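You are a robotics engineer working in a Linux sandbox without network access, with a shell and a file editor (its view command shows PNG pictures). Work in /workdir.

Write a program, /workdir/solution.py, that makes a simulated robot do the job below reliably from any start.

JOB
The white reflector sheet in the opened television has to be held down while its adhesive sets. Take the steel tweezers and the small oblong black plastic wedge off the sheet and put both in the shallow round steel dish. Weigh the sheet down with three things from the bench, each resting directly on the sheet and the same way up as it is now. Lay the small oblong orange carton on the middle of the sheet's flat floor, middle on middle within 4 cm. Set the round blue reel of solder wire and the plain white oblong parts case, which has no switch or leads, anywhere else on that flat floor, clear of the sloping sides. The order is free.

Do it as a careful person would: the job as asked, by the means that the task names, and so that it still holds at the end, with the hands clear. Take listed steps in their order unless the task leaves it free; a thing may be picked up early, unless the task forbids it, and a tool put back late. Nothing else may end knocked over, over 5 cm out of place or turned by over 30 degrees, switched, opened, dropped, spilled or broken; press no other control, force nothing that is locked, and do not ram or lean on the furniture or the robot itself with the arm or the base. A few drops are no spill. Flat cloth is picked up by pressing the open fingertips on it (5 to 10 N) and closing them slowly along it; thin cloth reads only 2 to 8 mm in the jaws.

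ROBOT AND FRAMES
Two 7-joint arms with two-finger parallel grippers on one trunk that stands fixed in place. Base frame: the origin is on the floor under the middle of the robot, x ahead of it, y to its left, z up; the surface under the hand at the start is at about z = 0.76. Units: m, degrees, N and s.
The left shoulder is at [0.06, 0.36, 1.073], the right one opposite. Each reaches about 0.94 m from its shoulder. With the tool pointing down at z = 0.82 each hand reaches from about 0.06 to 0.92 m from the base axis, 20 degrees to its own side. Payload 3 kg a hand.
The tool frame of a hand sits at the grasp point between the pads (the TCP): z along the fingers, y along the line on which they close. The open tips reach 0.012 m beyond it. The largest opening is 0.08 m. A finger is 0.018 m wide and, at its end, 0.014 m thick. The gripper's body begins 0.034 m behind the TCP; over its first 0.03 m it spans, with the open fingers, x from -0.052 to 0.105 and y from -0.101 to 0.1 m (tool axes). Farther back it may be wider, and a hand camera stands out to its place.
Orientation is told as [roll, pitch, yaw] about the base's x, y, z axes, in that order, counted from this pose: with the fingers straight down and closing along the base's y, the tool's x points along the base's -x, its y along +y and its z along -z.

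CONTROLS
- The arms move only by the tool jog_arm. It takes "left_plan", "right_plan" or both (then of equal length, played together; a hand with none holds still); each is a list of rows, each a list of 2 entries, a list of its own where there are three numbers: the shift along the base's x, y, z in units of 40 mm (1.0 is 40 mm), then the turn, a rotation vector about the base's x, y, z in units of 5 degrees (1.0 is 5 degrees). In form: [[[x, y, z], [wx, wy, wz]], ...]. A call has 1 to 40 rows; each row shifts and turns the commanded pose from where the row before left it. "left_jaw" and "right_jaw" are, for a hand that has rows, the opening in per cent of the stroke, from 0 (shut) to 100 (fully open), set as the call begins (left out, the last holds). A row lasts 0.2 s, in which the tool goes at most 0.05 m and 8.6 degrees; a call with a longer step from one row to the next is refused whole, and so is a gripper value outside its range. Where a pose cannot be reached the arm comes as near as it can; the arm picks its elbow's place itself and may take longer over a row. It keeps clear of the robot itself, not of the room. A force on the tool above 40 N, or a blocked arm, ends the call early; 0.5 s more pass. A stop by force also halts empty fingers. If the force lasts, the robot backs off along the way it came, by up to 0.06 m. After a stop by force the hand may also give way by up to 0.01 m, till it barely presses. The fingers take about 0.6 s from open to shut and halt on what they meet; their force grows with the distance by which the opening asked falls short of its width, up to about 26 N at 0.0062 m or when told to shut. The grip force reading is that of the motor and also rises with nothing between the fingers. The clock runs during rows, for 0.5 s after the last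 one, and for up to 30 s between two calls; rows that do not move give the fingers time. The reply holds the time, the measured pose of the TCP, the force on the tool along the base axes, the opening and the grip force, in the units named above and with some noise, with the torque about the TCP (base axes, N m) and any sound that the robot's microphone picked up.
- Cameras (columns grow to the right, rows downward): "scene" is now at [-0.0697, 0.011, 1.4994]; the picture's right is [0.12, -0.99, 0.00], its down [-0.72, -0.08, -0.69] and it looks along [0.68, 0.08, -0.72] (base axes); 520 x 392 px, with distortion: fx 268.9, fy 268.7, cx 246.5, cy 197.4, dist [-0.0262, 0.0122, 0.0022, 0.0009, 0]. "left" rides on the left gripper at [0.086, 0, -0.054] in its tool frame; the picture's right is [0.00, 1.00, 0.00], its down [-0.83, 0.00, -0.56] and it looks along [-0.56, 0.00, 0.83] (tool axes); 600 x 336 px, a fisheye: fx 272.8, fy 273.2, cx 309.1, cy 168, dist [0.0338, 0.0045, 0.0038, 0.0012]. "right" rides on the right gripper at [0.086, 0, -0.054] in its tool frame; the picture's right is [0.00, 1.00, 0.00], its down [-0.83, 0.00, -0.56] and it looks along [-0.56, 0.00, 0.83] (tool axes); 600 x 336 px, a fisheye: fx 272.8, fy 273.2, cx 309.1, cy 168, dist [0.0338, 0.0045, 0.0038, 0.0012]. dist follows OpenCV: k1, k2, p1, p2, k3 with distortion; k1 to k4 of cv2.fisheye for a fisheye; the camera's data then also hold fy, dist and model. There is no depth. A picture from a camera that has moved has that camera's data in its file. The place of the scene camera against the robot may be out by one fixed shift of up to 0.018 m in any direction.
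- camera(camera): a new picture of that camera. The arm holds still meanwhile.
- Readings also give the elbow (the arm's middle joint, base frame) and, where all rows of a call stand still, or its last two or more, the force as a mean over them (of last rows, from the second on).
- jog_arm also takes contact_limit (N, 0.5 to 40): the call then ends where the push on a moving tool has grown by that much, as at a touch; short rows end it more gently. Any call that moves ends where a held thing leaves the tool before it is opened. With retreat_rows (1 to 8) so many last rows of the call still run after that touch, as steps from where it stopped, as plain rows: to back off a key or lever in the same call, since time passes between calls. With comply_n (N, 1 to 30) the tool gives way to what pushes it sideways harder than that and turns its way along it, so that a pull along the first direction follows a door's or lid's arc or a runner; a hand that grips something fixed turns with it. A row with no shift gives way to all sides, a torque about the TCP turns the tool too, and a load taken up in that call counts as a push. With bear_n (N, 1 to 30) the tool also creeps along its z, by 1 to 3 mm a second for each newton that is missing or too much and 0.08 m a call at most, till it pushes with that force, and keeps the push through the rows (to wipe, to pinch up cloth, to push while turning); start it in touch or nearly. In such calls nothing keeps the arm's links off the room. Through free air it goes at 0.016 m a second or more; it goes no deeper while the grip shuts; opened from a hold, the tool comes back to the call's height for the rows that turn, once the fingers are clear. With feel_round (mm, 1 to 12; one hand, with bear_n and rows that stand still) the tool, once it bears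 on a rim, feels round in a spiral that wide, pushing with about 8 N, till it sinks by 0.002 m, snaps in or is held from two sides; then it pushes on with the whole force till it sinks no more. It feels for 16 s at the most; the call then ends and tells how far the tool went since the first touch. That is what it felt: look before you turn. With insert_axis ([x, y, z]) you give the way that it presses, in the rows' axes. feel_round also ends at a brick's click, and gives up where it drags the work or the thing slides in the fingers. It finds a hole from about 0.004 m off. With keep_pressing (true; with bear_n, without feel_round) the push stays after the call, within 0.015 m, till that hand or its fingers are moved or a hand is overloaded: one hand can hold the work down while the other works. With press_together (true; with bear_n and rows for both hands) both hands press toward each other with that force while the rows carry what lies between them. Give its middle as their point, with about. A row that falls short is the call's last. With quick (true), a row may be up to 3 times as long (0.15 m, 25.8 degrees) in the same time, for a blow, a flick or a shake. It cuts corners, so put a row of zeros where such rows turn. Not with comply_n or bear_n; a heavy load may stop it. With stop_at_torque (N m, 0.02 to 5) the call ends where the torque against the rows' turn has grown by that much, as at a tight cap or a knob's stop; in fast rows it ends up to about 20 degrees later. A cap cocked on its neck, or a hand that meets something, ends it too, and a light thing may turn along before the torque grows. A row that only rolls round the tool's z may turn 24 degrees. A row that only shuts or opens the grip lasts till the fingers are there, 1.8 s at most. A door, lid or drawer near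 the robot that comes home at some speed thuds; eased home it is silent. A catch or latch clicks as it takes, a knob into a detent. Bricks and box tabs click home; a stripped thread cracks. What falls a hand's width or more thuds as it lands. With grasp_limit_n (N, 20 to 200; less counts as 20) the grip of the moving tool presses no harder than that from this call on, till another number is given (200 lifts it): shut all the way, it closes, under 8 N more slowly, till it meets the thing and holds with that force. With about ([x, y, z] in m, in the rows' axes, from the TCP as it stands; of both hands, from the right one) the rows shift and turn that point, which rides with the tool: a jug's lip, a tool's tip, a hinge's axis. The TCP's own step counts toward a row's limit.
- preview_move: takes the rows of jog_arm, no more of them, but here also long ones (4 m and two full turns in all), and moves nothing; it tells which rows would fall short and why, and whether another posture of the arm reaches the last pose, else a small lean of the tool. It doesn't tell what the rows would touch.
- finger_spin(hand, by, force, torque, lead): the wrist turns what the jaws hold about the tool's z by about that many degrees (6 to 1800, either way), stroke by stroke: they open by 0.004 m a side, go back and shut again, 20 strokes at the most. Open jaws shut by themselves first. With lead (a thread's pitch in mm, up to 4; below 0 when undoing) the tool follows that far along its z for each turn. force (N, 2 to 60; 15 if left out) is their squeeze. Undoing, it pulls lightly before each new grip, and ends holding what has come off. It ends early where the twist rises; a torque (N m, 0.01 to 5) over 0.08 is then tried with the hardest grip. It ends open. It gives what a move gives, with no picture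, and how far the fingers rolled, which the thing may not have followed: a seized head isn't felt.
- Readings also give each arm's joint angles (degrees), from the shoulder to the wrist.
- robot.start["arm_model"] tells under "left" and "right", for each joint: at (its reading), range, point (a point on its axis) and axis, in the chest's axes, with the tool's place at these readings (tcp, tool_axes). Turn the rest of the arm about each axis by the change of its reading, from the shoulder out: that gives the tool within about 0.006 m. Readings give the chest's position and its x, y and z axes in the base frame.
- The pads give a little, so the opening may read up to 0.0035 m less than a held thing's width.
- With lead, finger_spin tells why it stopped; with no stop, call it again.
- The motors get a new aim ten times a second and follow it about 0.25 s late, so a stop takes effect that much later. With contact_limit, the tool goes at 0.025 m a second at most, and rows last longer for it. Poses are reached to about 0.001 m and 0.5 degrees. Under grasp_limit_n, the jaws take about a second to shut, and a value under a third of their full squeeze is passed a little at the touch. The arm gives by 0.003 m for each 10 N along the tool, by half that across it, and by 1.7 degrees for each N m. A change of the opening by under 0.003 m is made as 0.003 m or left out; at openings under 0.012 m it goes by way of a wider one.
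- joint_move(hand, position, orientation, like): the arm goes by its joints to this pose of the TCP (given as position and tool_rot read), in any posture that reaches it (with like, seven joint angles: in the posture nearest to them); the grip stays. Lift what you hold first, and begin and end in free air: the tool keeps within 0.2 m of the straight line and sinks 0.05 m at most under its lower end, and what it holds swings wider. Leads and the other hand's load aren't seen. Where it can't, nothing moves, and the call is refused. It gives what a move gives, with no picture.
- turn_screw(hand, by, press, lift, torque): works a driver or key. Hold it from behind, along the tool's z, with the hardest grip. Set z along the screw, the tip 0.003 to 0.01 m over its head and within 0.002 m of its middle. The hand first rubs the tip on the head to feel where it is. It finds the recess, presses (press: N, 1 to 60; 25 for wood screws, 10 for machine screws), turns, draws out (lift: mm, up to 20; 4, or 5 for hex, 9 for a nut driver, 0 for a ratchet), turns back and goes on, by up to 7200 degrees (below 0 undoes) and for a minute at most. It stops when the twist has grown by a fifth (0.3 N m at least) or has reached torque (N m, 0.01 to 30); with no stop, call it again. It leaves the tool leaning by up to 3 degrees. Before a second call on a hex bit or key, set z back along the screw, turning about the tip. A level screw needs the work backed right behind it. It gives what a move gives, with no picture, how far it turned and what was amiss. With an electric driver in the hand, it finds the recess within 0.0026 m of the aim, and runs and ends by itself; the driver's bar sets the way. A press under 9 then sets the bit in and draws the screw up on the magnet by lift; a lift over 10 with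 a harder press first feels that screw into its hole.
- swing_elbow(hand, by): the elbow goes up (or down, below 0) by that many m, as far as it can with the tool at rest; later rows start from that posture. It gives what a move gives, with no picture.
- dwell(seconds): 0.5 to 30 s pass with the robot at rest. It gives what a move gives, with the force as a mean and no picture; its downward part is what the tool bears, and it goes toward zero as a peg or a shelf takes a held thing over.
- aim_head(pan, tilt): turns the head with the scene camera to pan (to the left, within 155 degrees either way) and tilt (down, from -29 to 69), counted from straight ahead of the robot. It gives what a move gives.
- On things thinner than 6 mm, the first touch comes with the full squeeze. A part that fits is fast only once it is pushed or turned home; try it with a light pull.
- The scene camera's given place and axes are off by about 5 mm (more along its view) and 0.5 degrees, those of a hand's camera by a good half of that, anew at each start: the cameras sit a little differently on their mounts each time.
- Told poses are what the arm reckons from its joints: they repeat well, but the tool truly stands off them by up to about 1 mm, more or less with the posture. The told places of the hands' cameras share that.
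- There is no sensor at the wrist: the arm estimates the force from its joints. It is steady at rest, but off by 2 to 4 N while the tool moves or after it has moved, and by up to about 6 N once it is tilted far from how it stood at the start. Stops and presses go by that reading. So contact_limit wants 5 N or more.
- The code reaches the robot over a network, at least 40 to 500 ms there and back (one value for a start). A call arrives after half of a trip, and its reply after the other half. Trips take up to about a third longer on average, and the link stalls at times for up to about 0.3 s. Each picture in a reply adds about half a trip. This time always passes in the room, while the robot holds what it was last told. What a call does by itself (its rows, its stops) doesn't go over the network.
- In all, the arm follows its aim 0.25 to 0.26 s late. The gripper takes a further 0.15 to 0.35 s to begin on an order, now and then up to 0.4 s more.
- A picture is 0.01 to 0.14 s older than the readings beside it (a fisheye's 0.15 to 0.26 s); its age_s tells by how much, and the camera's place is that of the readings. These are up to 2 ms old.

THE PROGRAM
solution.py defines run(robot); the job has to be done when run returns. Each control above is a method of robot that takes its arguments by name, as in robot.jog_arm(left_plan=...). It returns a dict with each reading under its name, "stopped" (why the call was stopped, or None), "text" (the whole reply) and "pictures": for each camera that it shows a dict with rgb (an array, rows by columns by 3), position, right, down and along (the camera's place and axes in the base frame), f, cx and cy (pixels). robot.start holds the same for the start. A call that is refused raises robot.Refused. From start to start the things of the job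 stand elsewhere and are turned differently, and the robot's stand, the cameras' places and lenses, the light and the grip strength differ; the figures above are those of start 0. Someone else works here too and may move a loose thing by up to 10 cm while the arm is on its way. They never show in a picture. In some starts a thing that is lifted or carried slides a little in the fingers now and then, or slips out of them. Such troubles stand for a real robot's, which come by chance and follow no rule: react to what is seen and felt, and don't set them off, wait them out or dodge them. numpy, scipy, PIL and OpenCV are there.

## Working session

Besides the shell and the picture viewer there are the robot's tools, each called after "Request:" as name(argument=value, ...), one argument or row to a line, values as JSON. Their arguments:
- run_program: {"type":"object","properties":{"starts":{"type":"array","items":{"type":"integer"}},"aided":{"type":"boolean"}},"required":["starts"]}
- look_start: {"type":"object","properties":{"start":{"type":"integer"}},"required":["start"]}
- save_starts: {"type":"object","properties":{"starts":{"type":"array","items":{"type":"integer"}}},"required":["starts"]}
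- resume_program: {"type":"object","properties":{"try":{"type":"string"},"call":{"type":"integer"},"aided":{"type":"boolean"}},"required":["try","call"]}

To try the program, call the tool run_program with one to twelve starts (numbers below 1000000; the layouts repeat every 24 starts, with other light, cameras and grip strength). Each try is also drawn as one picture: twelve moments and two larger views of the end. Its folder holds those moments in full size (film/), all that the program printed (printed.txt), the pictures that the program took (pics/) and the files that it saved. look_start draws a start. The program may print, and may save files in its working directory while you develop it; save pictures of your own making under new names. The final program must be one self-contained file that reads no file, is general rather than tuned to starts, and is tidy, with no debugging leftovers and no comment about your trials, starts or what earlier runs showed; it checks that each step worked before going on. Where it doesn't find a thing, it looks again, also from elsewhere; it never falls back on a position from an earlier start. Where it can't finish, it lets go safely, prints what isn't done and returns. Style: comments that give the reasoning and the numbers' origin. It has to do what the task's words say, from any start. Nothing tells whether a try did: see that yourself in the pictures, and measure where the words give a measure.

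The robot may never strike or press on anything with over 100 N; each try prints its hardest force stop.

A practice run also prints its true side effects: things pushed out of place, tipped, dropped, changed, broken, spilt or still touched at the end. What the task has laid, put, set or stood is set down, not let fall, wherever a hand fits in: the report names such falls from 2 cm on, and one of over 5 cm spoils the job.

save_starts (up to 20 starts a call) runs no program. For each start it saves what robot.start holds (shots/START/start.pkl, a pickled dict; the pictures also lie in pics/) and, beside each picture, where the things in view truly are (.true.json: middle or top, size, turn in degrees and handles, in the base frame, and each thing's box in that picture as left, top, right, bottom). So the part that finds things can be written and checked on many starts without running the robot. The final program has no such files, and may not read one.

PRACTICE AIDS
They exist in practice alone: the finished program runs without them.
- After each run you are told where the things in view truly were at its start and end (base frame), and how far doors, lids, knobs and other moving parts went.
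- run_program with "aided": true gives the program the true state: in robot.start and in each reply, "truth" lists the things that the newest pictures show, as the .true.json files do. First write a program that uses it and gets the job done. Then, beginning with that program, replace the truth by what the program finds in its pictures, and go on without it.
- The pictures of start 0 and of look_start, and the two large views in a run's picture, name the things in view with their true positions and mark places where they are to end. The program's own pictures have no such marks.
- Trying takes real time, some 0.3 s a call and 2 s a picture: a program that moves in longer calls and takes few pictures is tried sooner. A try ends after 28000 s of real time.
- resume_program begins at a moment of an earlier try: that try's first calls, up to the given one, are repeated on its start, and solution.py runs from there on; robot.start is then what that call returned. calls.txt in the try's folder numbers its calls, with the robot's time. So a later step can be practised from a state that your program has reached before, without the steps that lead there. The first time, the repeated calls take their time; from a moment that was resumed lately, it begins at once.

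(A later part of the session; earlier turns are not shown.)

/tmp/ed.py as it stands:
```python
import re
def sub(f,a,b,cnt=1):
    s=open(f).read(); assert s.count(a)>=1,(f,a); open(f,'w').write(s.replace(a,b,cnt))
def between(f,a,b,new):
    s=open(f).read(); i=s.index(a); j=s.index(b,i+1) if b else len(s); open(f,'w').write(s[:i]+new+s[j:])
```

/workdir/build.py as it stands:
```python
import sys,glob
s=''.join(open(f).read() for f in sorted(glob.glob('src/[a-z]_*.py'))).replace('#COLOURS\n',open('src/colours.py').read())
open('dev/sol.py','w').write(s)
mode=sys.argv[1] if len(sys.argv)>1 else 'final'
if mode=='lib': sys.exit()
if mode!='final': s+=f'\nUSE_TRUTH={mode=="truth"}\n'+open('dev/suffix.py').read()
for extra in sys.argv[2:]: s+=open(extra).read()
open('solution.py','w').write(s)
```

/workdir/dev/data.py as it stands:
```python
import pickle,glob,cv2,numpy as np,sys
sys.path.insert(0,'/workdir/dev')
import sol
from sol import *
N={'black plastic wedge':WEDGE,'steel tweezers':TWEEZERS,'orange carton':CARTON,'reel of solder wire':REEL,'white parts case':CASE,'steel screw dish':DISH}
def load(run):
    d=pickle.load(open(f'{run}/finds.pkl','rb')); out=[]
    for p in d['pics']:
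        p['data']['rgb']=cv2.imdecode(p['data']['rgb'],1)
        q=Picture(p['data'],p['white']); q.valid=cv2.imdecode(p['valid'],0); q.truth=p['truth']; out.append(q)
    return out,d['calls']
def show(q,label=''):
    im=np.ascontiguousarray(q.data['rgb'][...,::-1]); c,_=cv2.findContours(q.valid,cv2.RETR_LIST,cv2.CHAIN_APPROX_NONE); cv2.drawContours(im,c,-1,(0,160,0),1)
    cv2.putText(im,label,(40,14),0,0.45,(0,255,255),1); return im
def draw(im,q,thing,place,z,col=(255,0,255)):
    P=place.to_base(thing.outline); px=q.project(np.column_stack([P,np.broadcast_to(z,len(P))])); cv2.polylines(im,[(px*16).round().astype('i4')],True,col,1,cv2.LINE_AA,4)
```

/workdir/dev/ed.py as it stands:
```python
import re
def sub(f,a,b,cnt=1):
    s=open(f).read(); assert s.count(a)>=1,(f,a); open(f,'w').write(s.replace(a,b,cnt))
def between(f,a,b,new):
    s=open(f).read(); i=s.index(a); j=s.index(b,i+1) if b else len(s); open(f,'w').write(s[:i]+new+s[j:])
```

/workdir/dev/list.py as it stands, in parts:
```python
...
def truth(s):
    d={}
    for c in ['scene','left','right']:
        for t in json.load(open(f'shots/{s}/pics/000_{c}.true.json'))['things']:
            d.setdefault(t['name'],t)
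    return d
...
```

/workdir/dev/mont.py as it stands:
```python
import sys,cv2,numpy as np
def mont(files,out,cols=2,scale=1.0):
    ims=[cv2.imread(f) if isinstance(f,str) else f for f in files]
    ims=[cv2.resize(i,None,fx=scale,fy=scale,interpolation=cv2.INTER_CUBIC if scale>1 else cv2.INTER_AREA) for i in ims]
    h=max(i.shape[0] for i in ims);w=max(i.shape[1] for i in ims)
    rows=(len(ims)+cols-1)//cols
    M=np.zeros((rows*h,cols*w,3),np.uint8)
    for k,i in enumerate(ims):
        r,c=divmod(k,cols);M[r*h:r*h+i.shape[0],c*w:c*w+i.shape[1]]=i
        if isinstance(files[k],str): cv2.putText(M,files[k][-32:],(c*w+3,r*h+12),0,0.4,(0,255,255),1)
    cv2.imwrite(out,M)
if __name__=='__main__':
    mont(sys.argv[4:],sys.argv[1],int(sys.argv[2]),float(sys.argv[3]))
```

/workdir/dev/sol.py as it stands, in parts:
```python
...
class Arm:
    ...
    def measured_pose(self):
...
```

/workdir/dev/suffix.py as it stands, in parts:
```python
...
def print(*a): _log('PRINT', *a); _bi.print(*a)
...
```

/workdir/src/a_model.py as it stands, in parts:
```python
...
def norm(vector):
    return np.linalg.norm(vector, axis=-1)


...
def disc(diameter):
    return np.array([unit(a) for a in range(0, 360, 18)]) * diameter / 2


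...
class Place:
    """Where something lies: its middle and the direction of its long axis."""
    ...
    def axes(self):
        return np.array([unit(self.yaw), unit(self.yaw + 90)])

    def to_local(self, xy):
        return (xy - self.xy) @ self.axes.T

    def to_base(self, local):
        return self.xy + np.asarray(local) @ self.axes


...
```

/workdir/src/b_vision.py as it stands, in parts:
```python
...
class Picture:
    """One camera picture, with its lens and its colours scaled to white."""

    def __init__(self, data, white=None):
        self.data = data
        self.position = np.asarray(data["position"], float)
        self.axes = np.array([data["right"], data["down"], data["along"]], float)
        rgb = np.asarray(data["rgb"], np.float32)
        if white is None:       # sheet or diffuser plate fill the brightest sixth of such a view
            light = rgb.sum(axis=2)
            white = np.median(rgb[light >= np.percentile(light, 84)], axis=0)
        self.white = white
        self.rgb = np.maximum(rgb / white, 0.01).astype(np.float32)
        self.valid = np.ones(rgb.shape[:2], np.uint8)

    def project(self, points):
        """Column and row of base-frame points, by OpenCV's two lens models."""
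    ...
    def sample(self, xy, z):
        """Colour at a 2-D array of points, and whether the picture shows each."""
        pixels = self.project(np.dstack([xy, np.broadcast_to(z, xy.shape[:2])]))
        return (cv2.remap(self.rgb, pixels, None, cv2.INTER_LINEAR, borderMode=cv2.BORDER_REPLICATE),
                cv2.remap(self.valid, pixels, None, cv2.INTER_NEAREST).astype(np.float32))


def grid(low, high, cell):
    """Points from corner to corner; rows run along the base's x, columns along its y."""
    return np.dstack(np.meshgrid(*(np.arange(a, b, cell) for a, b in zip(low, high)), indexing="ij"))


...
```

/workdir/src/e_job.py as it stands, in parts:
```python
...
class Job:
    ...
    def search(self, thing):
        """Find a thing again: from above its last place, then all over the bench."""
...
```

View /tmp/m.png

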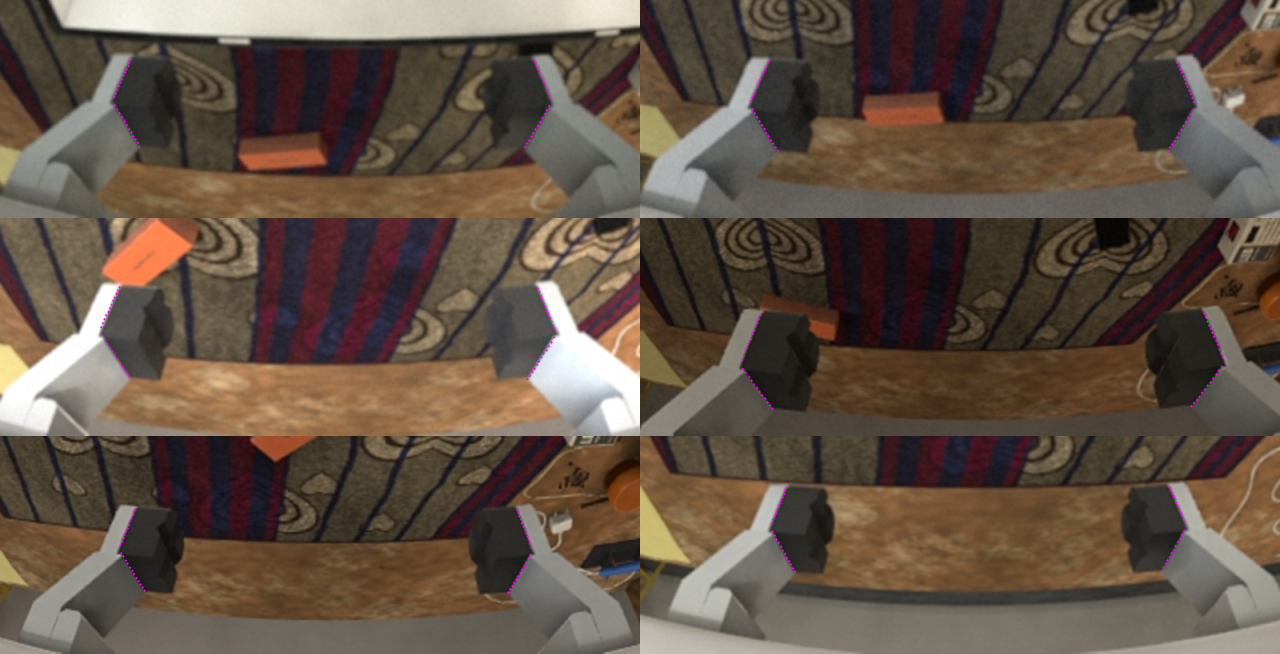

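```bash
cd /workdir && cat > /tmp/e.py <<'E'
import sys; sys.path.insert(0,'dev')
from ed import *
f='src/b_vision.py'
sub(f,'''    def __init__(self, data, white=None):
        self.data = data
        self.position = np.asarray(data["position"], float)
        self.axes = np.array([data["right"], data["down"], data["along"]], float)
''','''    def __init__(self, data, white=None, offset=(0, 0, 0)):
        self.data = data
        self.axes = np.array([data["right"], data["down"], data["along"]], float)
        self.position = data["position"] + offset @ self.axes
''')
sub(f,'''def grid(low, high, cell):''','''def camera_offset(picture, pose, opening):
    """How far a hand camera sits off its told place, in its own axes.

    That may be 0.01, as much as the dish has room to spare. The fingers serve
    as a gauge: each dark pad meets its light shank in a bent seam, which shows
    whatever lies behind it.
    """
    tip, bend, back = np.array([[0.009, 0.0093, 0.0085], [0.009, 0.0093, -0.0056], [-0.009, 0.0074, -0.0074]])
    seam = np.vstack([np.linspace(tip, bend, 14)[1:-1], np.linspace(bend, back, 14)[1:-1]]) + [0, opening / 2, 0]
    to_shank = np.repeat([[0, 1, 0], [0, 0.3, -1]], 12, axis=0)
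    light = np.log(picture.rgb.mean(axis=2) + 0.02)

    def contrast(shifts, depth, side):
        shank, pad = (cv2.remap(light, picture.project(pose.to_base(points * [1, side, 1]) - shifts[:, None]),
                                None, cv2.INTER_LINEAR) for points in (seam + depth * to_shank, seam - depth * to_shank))
        return np.clip(shank - pad, -1, 1).mean(axis=1)

    best = np.zeros(3)
    for step, count in ((0.0015, 10), (0.0006, 3), (0.0002, 3)):
        shifts = best + step * np.array(list(product(range(-count, count + 1), repeat=3)))
        scores = np.mean([contrast(shifts, *both) for both in product((0.0003, 0.0006, 0.0012), (-1, 1))], axis=0)
        best = shifts[scores.argmax()]
    # The shank is over twice as light as the pad. Without that, the told place stands.
    return picture.axes @ best if scores.max() > 0.4 else np.zeros(3)


def grid(low, high, cell):''')
f='dev/data.py'
sub(f,'''out=[]
    for p in d['pics']:''','''out=[]
    import re; s=int(re.search(r'start(\\d+)',run).group(1)); off={}
    class R: pass
    if 'offset' not in d['pics'][0]:
        r=R(); r.start=pickle.load(open(f'/workdir/shots/{s}/start.pkl','rb'))
        off={side:camera_offset(Picture(r.start['pictures'][side]),Arm(r,side).measured_pose(),.08) for side in ('left','right')}
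    for p in d['pics']:''')
E
python3 /tmp/e.py; python3 build.py lib; cat > /tmp/a.py <<'E'
import sys; sys.path.insert(0,'/workdir/dev')
from data import *
d=pickle.load(open('runs/008_start11/finds.pkl','rb'))
print({k:v for k,v in d['pics'][3]['data'].items() if k!='rgb'})
st=pickle.load(open(f'shots/11/start.pkl','rb'))
print({k:v for k,v in st['pictures']['left'].items() if k!='rgb'},st['left_position'])
E
python3 /tmp/a.py; ls runs/008_start11/pics | head -8; cat runs/008_start11/pics/00[3-4]*t.json
```

```text
{'position': array([ 0.3636, -0.2758,  1.1366]), 'right': array([-0.0929,  0.9957,  0.0031]), 'down': array([0.9798, 0.0908, 0.1781]), 'along': array([ 0.1771,  0.0195, -0.9841]), 'f': 272.8, 'cx': 309.1, 'cy': 168.0, 'fy': 273.2, 'dist': array([0.0338, 0.0045, 0.0038, 0.0012]), 'model': 'fisheye', 'age_s': 0.168}
{'position': array([0.4218, 0.3335, 1.1382]), 'right': array([-2.e-04,  1.e+00, -8.e-04]), 'down': array([8.266e-01, 6.000e-04, 5.629e-01]), 'along': array([ 5.629e-01, -5.000e-04, -8.266e-01]), 'f': 272.8, 'cx': 309.1, 'cy': 168.0, 'fy': 273.2, 'dist': array([0.0338, 0.0045, 0.0038, 0.0012]), 'model': 'fisheye', 'age_s': 0.176} [0.5087, 0.333, 1.0828]
000_left.json
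000_left.png
000_right.json
000_right.png
000_scene.json
000_scene.png
005_scene.json
005_scene.pngcat: 'runs/008_start11/pics/00[3-4]*t.json': No such file or directory
```

```bash
cd /workdir && cat > /tmp/e.py <<'E'
import sys; sys.path.insert(0,'dev')
from ed import *
f='dev/data.py'
sub(f,'''for side in ('left','right')}
''','''for side in ('left','right')}
        import json; J=[(np.array(json.load(open(j))['position']),side) for side in off for j in glob.glob(f'{run}/pics/*_{side}.json')]
        for p in d['pics']:
            p['side']=min(J,key=lambda j:norm(j[0]-p['data']['position']))[1]; p['offset']=off[p['side']]
''')
sub(f,"q=Picture(p['data'],p['white']);","q=Picture(p['data'],p['white'],p['offset']); q.side=p['side'];")
E
python3 /tmp/e.py; ls runs/011_start1w runs/011_start1; ls runs/008_start11/pics | wc -l; cat runs/008_start11/pics/000_left.json
```

```text
runs/011_start1:
calls.txt
film
film.png
finds.pkl
log.txt
pics
printed.txt
solution.py

runs/011_start1w:
finds.pkl
66
{"position": [0.4218, 0.3335, 1.1382], "right": [-0.0002, 1.0, -0.0008], "down": [0.8266, 0.0006, 0.5629], "along": [0.5629, -0.0005, -0.8266], "f": 272.8, "cx": 309.1, "cy": 168.0, "fy": 273.2, "dist": [0.0338, 0.0045, 0.0038, 0.0012], "model": "fisheye", "age_s": 0.176}
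```

```bash
cd /workdir && for r in 1 2 5 6; do ln -s ../011_start$r/pics runs/011_start${r}w/pics; done; cat > dev/r_err.py <<'E'
from data import *
np.set_printoptions(precision=1,suppress=True,linewidth=200)
for n in (sys.argv[1].split(',') if len(sys.argv)>1 else ['wedge','tweezers','carton','reel','case','dish']):
    R=pickle.load(open(f'/tmp/ev_{n}.pkl','rb')); E={0:[],1:[]}
    for r in R:
        if not r['t'] or r['vis']<.95 or r['t']['centre'][2]>.8: continue
        f=max((f for f in r['fits'] if norm(f['xy']-r['t']['centre'][:2])<.03),key=lambda f:f['s'],default=None)
        if not f or f['s']<.4: continue
        th=N[r['c']['thing']]; e=Place(np.array(r['t']['centre'][:2]),r['t']['yaw']).to_local(f['xy'])*1000
        per=th.period or 1
        E[int(r['cam'][2]>1.0)].append([*e,(f['yaw']-r['t']['yaw']+per/2)%per-per/2,100*(f['scale']-1)])
    for k in E:
        e=np.array(E[k])
        if len(e): print(n,'near' if not k else 'far',len(e),'mean',e.mean(0),'sd',e.std(0),'max',abs(e).max(0))
E
python3 dev/r_err.py; time python3 dev/t_find.py all; echo; python3 dev/r_err.py;  python3 dev/r_find.py all 3
```

```text
wedge near 38 mean [-1.1 -0.2 -0.1 -3.2] sd [2.3 1.5 2.1 3.2] max [5.3 3.5 7.8 6.9]
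wedge far 12 mean [ 2.3  1.   0.3 -2.7] sd [2.7 3.9 2.4 3.8] max [8.4 6.3 6.1 6.9]
tweezers near 27 mean [ 0.8  0.8 13.9  0.2] sd [ 9.6  2.5 47.   3.9] max [ 24.7   5.6 180.    6.9]
tweezers far 10 mean [-0.8 -1.4 -0.4 -4.6] sd [ 3.5  2.5 80.   2.5] max [  6.7   5.5 179.3   6.9]
carton near 47 mean [ 0.7  1.  -0.2  1.5] sd [3.6 4.4 0.3 3.4] max [ 9.6 13.9  1.   6.9]
carton far 17 mean [ 0.1  2.4 -0.1 -0.2] sd [3.8 6.3 0.5 2.8] max [ 6.1 14.9  1.3  4.8]
reel near 48 mean [-0.6 -1.1  0.  -0.8] sd [2.  2.7 0.  1.7] max [5.1 5.1 0.  4.8]
reel far 9 mean [-1.4 -0.2  0.  -4.3] sd [2.5 1.5 0.  1.3] max [4.7 3.1 0.  6.9]
case near 32 mean [1.3 0.4 0.1 1. ] sd [2.8 2.5 0.4 2.8] max [9.2 5.1 0.8 6.3]
case far 10 mean [-0.9 -1.  -0.8  0.2] sd [8.6 5.1 2.  1.1] max [25.4 10.2  6.1  2.2]
dish near 38 mean [ 0.9 -0.1  0.  -0.2] sd [1.7 2.  0.  1.7] max [4.1 3.8 0.  4.1]
dish far 8 mean [6.2 1.3 0.  0.6] sd [6.4 2.7 0.  1.4] max [17.2  5.1  0.   3.4]

wedge near 38 mean [-1.8  0.3 -0.1 -2.9] sd [1.9 1.  1.2 3.7] max [4.7 3.1 3.1 6.9]
wedge far 12 mean [ 1.7 -0.3  0.2 -1.6] sd [2.6 1.9 2.3 3.9] max [8.9 5.4 5.  6.9]
tweezers near 28 mean [1.4 0.2 6.6 0.1] sd [ 6.   2.  33.   3.8] max [ 19.3   5.3 178.    6.9]
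tweezers far 10 mean [ -1.3  -1.2 -18.5  -4. ] sd [ 2.6  2.1 53.7  2.5] max [  5.6   4.8 179.5   6.9]
carton near 48 mean [ 0.3  0.6 -0.2 -0.7] sd [4.3 1.4 0.3 1.7] max [27.4  4.2  1.   3.8]
carton far 15 mean [ 0.2 -0.  -0.  -1.5] sd [2.5 3.4 0.6 1.9] max [3.9 9.3 1.3 5.4]
reel near 48 mean [ 0.1  0.4  0.  -1.8] sd [0.8 0.9 0.  0.7] max [1.8 2.2 0.  3.4]
reel far 9 mean [-0.2 -0.6  0.  -4.6] sd [1.4 1.4 0.  1.1] max [2.2 4.3 0.  6.9]
case near 33 mean [ 0.4 -0.3  0.1 -0.8] sd [1.3 1.2 0.5 1.9] max [2.7 2.5 1.  4.2]
case far 10 mean [ 1.2 -0.4  0.1 -0.6] sd [1.8 2.8 0.5 1.3] max [4.8 5.5 1.  2.6]
dish near 42 mean [ 0.  -0.3  0.  -0.6] sd [0.8 1.4 0.  0.5] max [1.5 3.3 0.  1.8]
dish far 8 mean [ 1.7  0.6  0.  -0.2] sd [2.3 1.4 0.  0.9] max [4.7 3.2 0.  2.3]
wedge 53 true pct [0.   0.   0.51 0.8 ] false [0.8  0.86 0.87] time 1.6
   T 007_start2 0 0.00 None
   T 007_start2 19 0.00 None
   T 007_start2 27 0.00 None
   F 008_start12 3 0.87 [0.6  0.87 1.  ] [0.1  0.1  0.13]
   F 008_start0 3 0.87 [0.64 0.87 1.  ] [0.09 0.09 0.13]
   F 008_start15 4 0.87 [0.62 0.87 1.  ] [0.1  0.09 0.11]
tweezers 38 true pct [0.26 0.54 0.7  0.76] false [0.51 0.71 0.78] time 3.3
   T 007_start2 1 0.26 [0.71 0.26 1.  ] [0.66 0.67 0.7 ]
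   T 007_start2 8 0.50 [0.62 0.5  1.  ] [0.97 0.98 1.14]
   T 008_start7 1 0.55 [0.67 0.55 1.  ] [0.68 0.69 0.78]
   F 008_start12 12 0.78 [0.57 0.78 1.  ] [0.58 0.59 0.67]
   F 008_start3 1 0.78 [0.66 0.78 1.  ] [1.16 1.12 1.05]
   F 007_start2 2 0.75 [0.57 0.75 1.  ] [0.75 0.72 0.67]
carton 59 true pct [0.39 0.67 0.71 0.83] false [0.41 0.55 0.58] time 1.9
   T 008_start11 20 0.39 [0.2  0.61 0.42] [1.02 0.74 0.68]
   T 011_start1w 9 0.39 [0.42 0.84 0.33] [0.78 0.58 0.54]
   T 008_start3 17 0.66 [0.8  0.66 1.  ] [0.49 0.24 0.15]
   F 008_start3 2 0.58 [0.53 0.58 0.89] [0.36 0.22 0.16]
   F 008_start11 20 0.47 [0.13 0.47 0.71] [0.85 0.46 0.33]
   F 008_start12 3 0.35 [0.1  0.35 0.79] [0.73 0.38 0.24]
reel 56 true pct [0.8  0.82 0.84 0.85] false [0. 0. 0.] time 0.3
   T 011_start1w 10 0.80 [0.87 0.8  1.  ] [0.18 0.31 0.59]
   T 008_start15 3 0.80 [0.88 0.8  1.  ] [0.32 0.42 0.68]
   T 008_start11 3 0.81 [0.87 0.81 1.  ] [0.24 0.37 0.66]
case 42 true pct [0.02 0.51 0.8  0.93] false [0.39 0.52 0.84] time 3.2
   T 011_start6w 6 0.02 [0.1  0.02 1.  ] [1. 1. 1.]
   T 008_start3 24 0.51 [0.48 0.51 1.  ] [0.76 0.73 0.69]
   T 011_start1w 6 0.51 [0.62 0.51 1.  ] [0.75 0.74 0.72]
   F 008_start3 2 0.84 [0.62 0.84 1.  ] [0.76 0.7  0.66]
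   F 008_start7 2 0.56 [0.19 0.56 0.66] [0.54 0.52 0.49]
   F 008_start15 1 0.53 [0.19 0.53 0.74] [1.15 1.15 1.15]
dish 48 true pct [0.5  0.58 0.64 0.69] false [0.33 0.37 0.38] time 0.8
   T 008_start11 7 0.50 [0.74 0.5  1.  ] [0.42 0.41 0.4 ]
   T 008_start3 7 0.55 [0.72 0.55 1.  ] [0.36 0.35 0.35]
   T 011_start6w 2 0.58 [0.64 0.58 1.  ] [0.39 0.38 0.39]
   F 008_start0 4 0.38 [0.25 0.4  0.57] [0.29 0.25 0.2 ]
   F 008_start7 4 0.37 [0.21 0.37 0.86] [0.33 0.29 0.23]
   F 008_start15 2 0.37 [0.21 0.37 0.76] [0.34 0.31 0.26]
real	3m0.139s
user	5m49.172s
sys	0m5.132s
```

View /tmp/m.png

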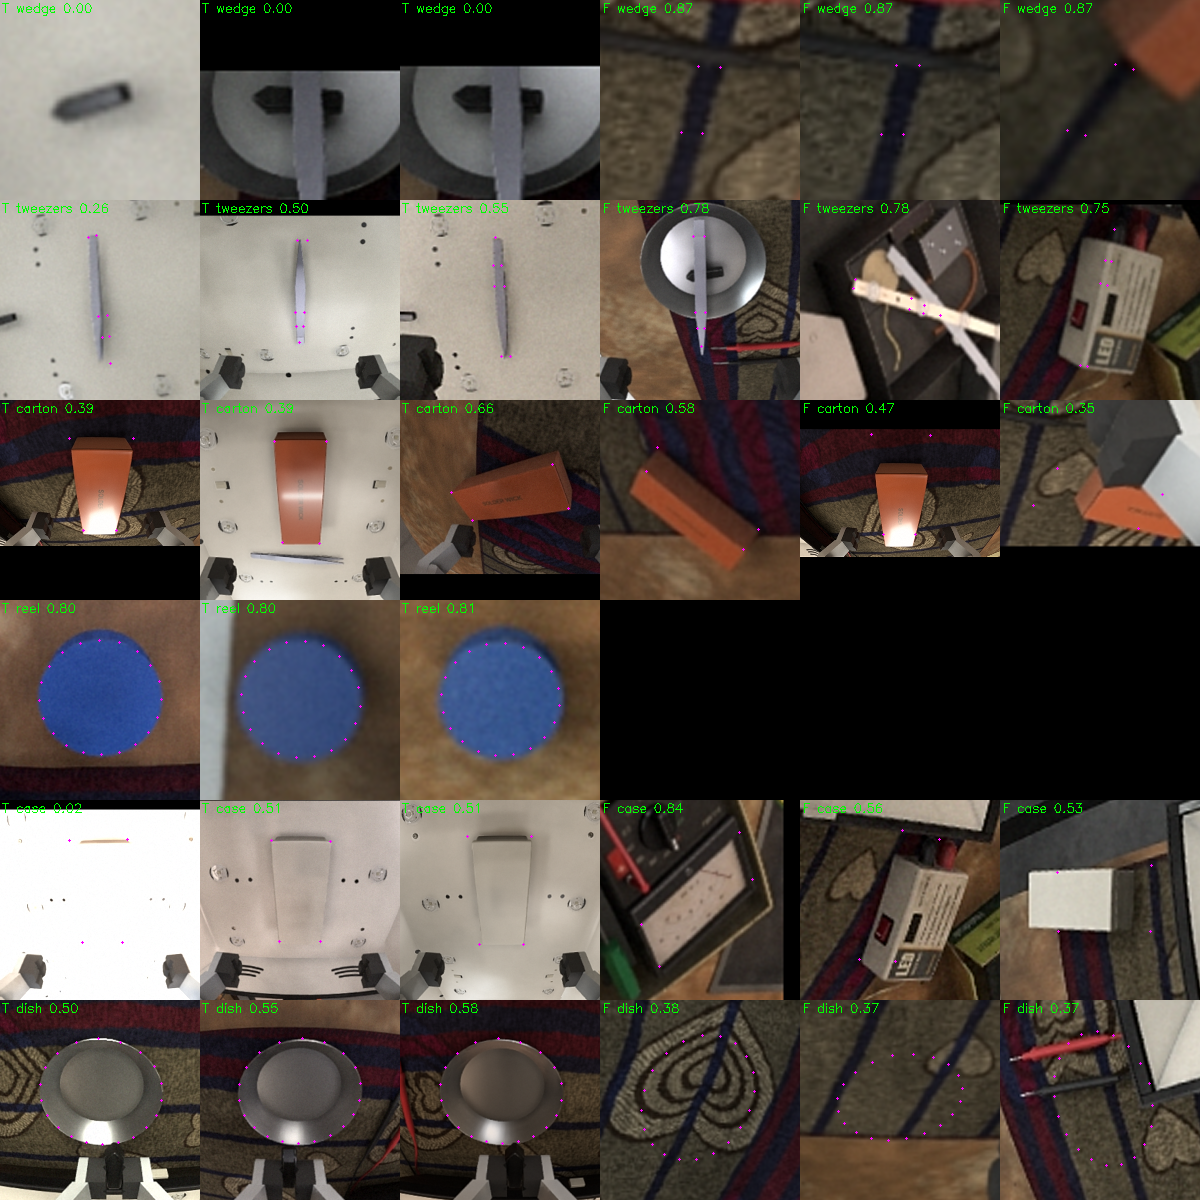

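```bash
cd /workdir
cat > /tmp/a.py <<'E'
import sys; sys.path.insert(0,'/workdir/dev')
from data import *
np.set_printoptions(precision=2,suppress=True,linewidth=200)
for run in open('dev/runs.txt').read().split():
    P,C=load('runs/'+run); H=[];W=[];CH=[]
    for q in P:
        t=q.truth.get('orange carton')
        if t and t['t']==max(v['t'] for v in q.truth.values()) and t['centre'][2]<.8:
            rgb,s=q.sample(Place(np.array(t['centre'][:2]),t['yaw']).to_base(grid([-.045,-.012],[.045,.012],.002)),t['centre'][2]+.013)
            if s.mean()>.95:
                r,g,b=cv2.blur(rgb,(2,2)).reshape(-1,3).T; H.append(np.median((g-b)/(r-b+1e-3))); CH.append(np.median(r-b))
        t=q.truth.get('reel of solder wire')
        if t and t['t']==max(v['t'] for v in q.truth.values()) and t['centre'][2]<.7735:
            rgb,s=q.sample(Place(np.array(t['centre'][:2])).to_base([disc(.1),disc(.12)]),.76)
            r,g,b=rgb[s>0].T; k=(r-b)>.12
            if k.sum()>10: W.append([*np.percentile(((g-b)/(r-b))[k],[10,50]),np.median((r-b)[k])])
    print(run,'carton hue',np.percentile(H,[0,50,100]),'chroma',np.percentile(CH,[0,50,100]),'wood',np.min(W,0) if W else '',np.max(W,0) if W else '')
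E
python3 /tmp/a.py 2>&1 | grep -v Warn
```

```text
  if k.sum()>10: W.append([*np.percentile(((g-b)/(r-b))[k],[10,50]),np.median((r-b)[k])])
  if k.sum()>10: W.append([*np.percentile(((g-b)/(r-b))[k],[10,50]),np.median((r-b)[k])])
007_start2 carton hue [0.24 0.27 0.28] chroma [0.43 0.5  0.55] wood [0.39 0.43 0.17] [0.45 0.48 0.23]
007_start11 carton hue [0.17 0.28 0.28] chroma [0.31 0.48 0.57] wood [0.36 0.41 0.16] [0.45 0.49 0.25]
008_start0 carton hue [0.21 0.69 0.72] chroma [-0.49 -0.05  0.64] wood [0.43 0.45 0.16] [0.48 0.51 0.22]
008_start3 carton hue [0.24 0.28 0.28] chroma [0.35 0.42 0.48] wood [0.42 0.49 0.17] [0.46 0.5  0.21]
008_start7 carton hue [0.12 0.26 0.86] chroma [-0.04  0.36  0.54] wood [0.37 0.42 0.16] [0.45 0.47 0.21]
008_start11 carton hue [0.21 0.27 0.73] chroma [-0.15  0.44  0.52] wood [0.39 0.43 0.16] [0.45 0.49 0.25]
008_start12 carton hue [0.21 0.22 0.28] chroma [0.04 0.35 0.44] wood [0.37 0.39 0.14] [0.44 0.45 0.22]
008_start15 carton hue [-0.26  0.28  0.8 ] chroma [-0.02  0.19  0.61] wood [0.4  0.44 0.18] [0.45 0.47 0.22]
011_start1w carton hue [0.19 0.25 0.27] chroma [0.28 0.37 0.42] wood [0.39 0.43 0.17] [0.44 0.45 0.26]
011_start2w carton hue [0.22 0.25 0.28] chroma [0.41 0.47 0.5 ] wood [0.41 0.45 0.16] [0.44 0.49 0.23]
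011_start5w carton hue [0.26 0.27 0.27] chroma [0.44 0.48 0.5 ] wood [0.45 0.52 0.17] [0.46 0.53 0.18]
011_start6w carton hue [0.27 0.28 0.28] chroma [0.45 0.51 0.55] wood [-0.2   0.45  0.21] [0.45 0.47 0.31]
```

```bash
cd /workdir && cat > /tmp/a.py <<'E'
import sys; sys.path.insert(0,'/workdir/dev')
from data import *
from mont import mont
class R: pass
out=[]
for s in range(40):
    r=R(); r.start=st=pickle.load(open(f'shots/{s}/start.pkl','rb')); row=[]
    for side in ('left','right'):
        pose=Arm(r,side).measured_pose(); q=Picture(st['pictures'][side],np.ones(3)); q=Picture(q.data,np.ones(3),camera_offset(Picture(q.data),pose,.08))
        px=q.project(pose.to_base([[.009,y,z] for y in (-.045,.045) for z in (-.002,.002,.005)])).round().astype(int)
        row.append(int(np.median(q.rgb[px[:,1],px[:,0]].mean(1))))
    out.append((s,*row))
print(out)
P,C=load('runs/011_start6w'); print([(q.side,q.white) for q in P[:8]])
mont([show(P[i],str(i)) for i in (0,1,4,5)],'/tmp/m.png',2,1)
E
python3 /tmp/a.py
```

```text
[(0, 41, 47), (1, 43, 46), (2, 42, 40), (3, 46, 46), (4, 41, 47), (5, 41, 38), (6, 81, 36), (7, 42, 36), (8, 38, 60), (9, 59, 46), (10, 44, 46), (11, 35, 56), (12, 55, 50), (13, 47, 49), (14, 70, 23), (15, 33, 37), (16, 38, 44), (17, 42, 41), (18, 48, 47), (19, 39, 47), (20, 40, 41), (21, 50, 40), (22, 38, 48), (23, 33, 46), (24, 50, 44), (25, 42, 46), (26, 57, 44), (27, 51, 37), (28, 35, 56), (29, 44, 36), (30, 54, 50), (31, 40, 44), (32, 41, 56), (33, 47, 44), (34, 51, 54), (35, 46, 52), (36, 47, 55), (37, 56, 44), (38, 44, 50), (39, 43, 49)]
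[('right', array([194., 173., 150.])), ('right', array([194., 173., 150.])), ('right', array([194., 173., 150.])), ('right', array([194., 173., 150.])), ('left', array([255., 255., 255.])), ('left', array([255., 255., 255.])), ('left', array([255., 255., 255.])), ('right', array([194., 173., 150.]))]
```

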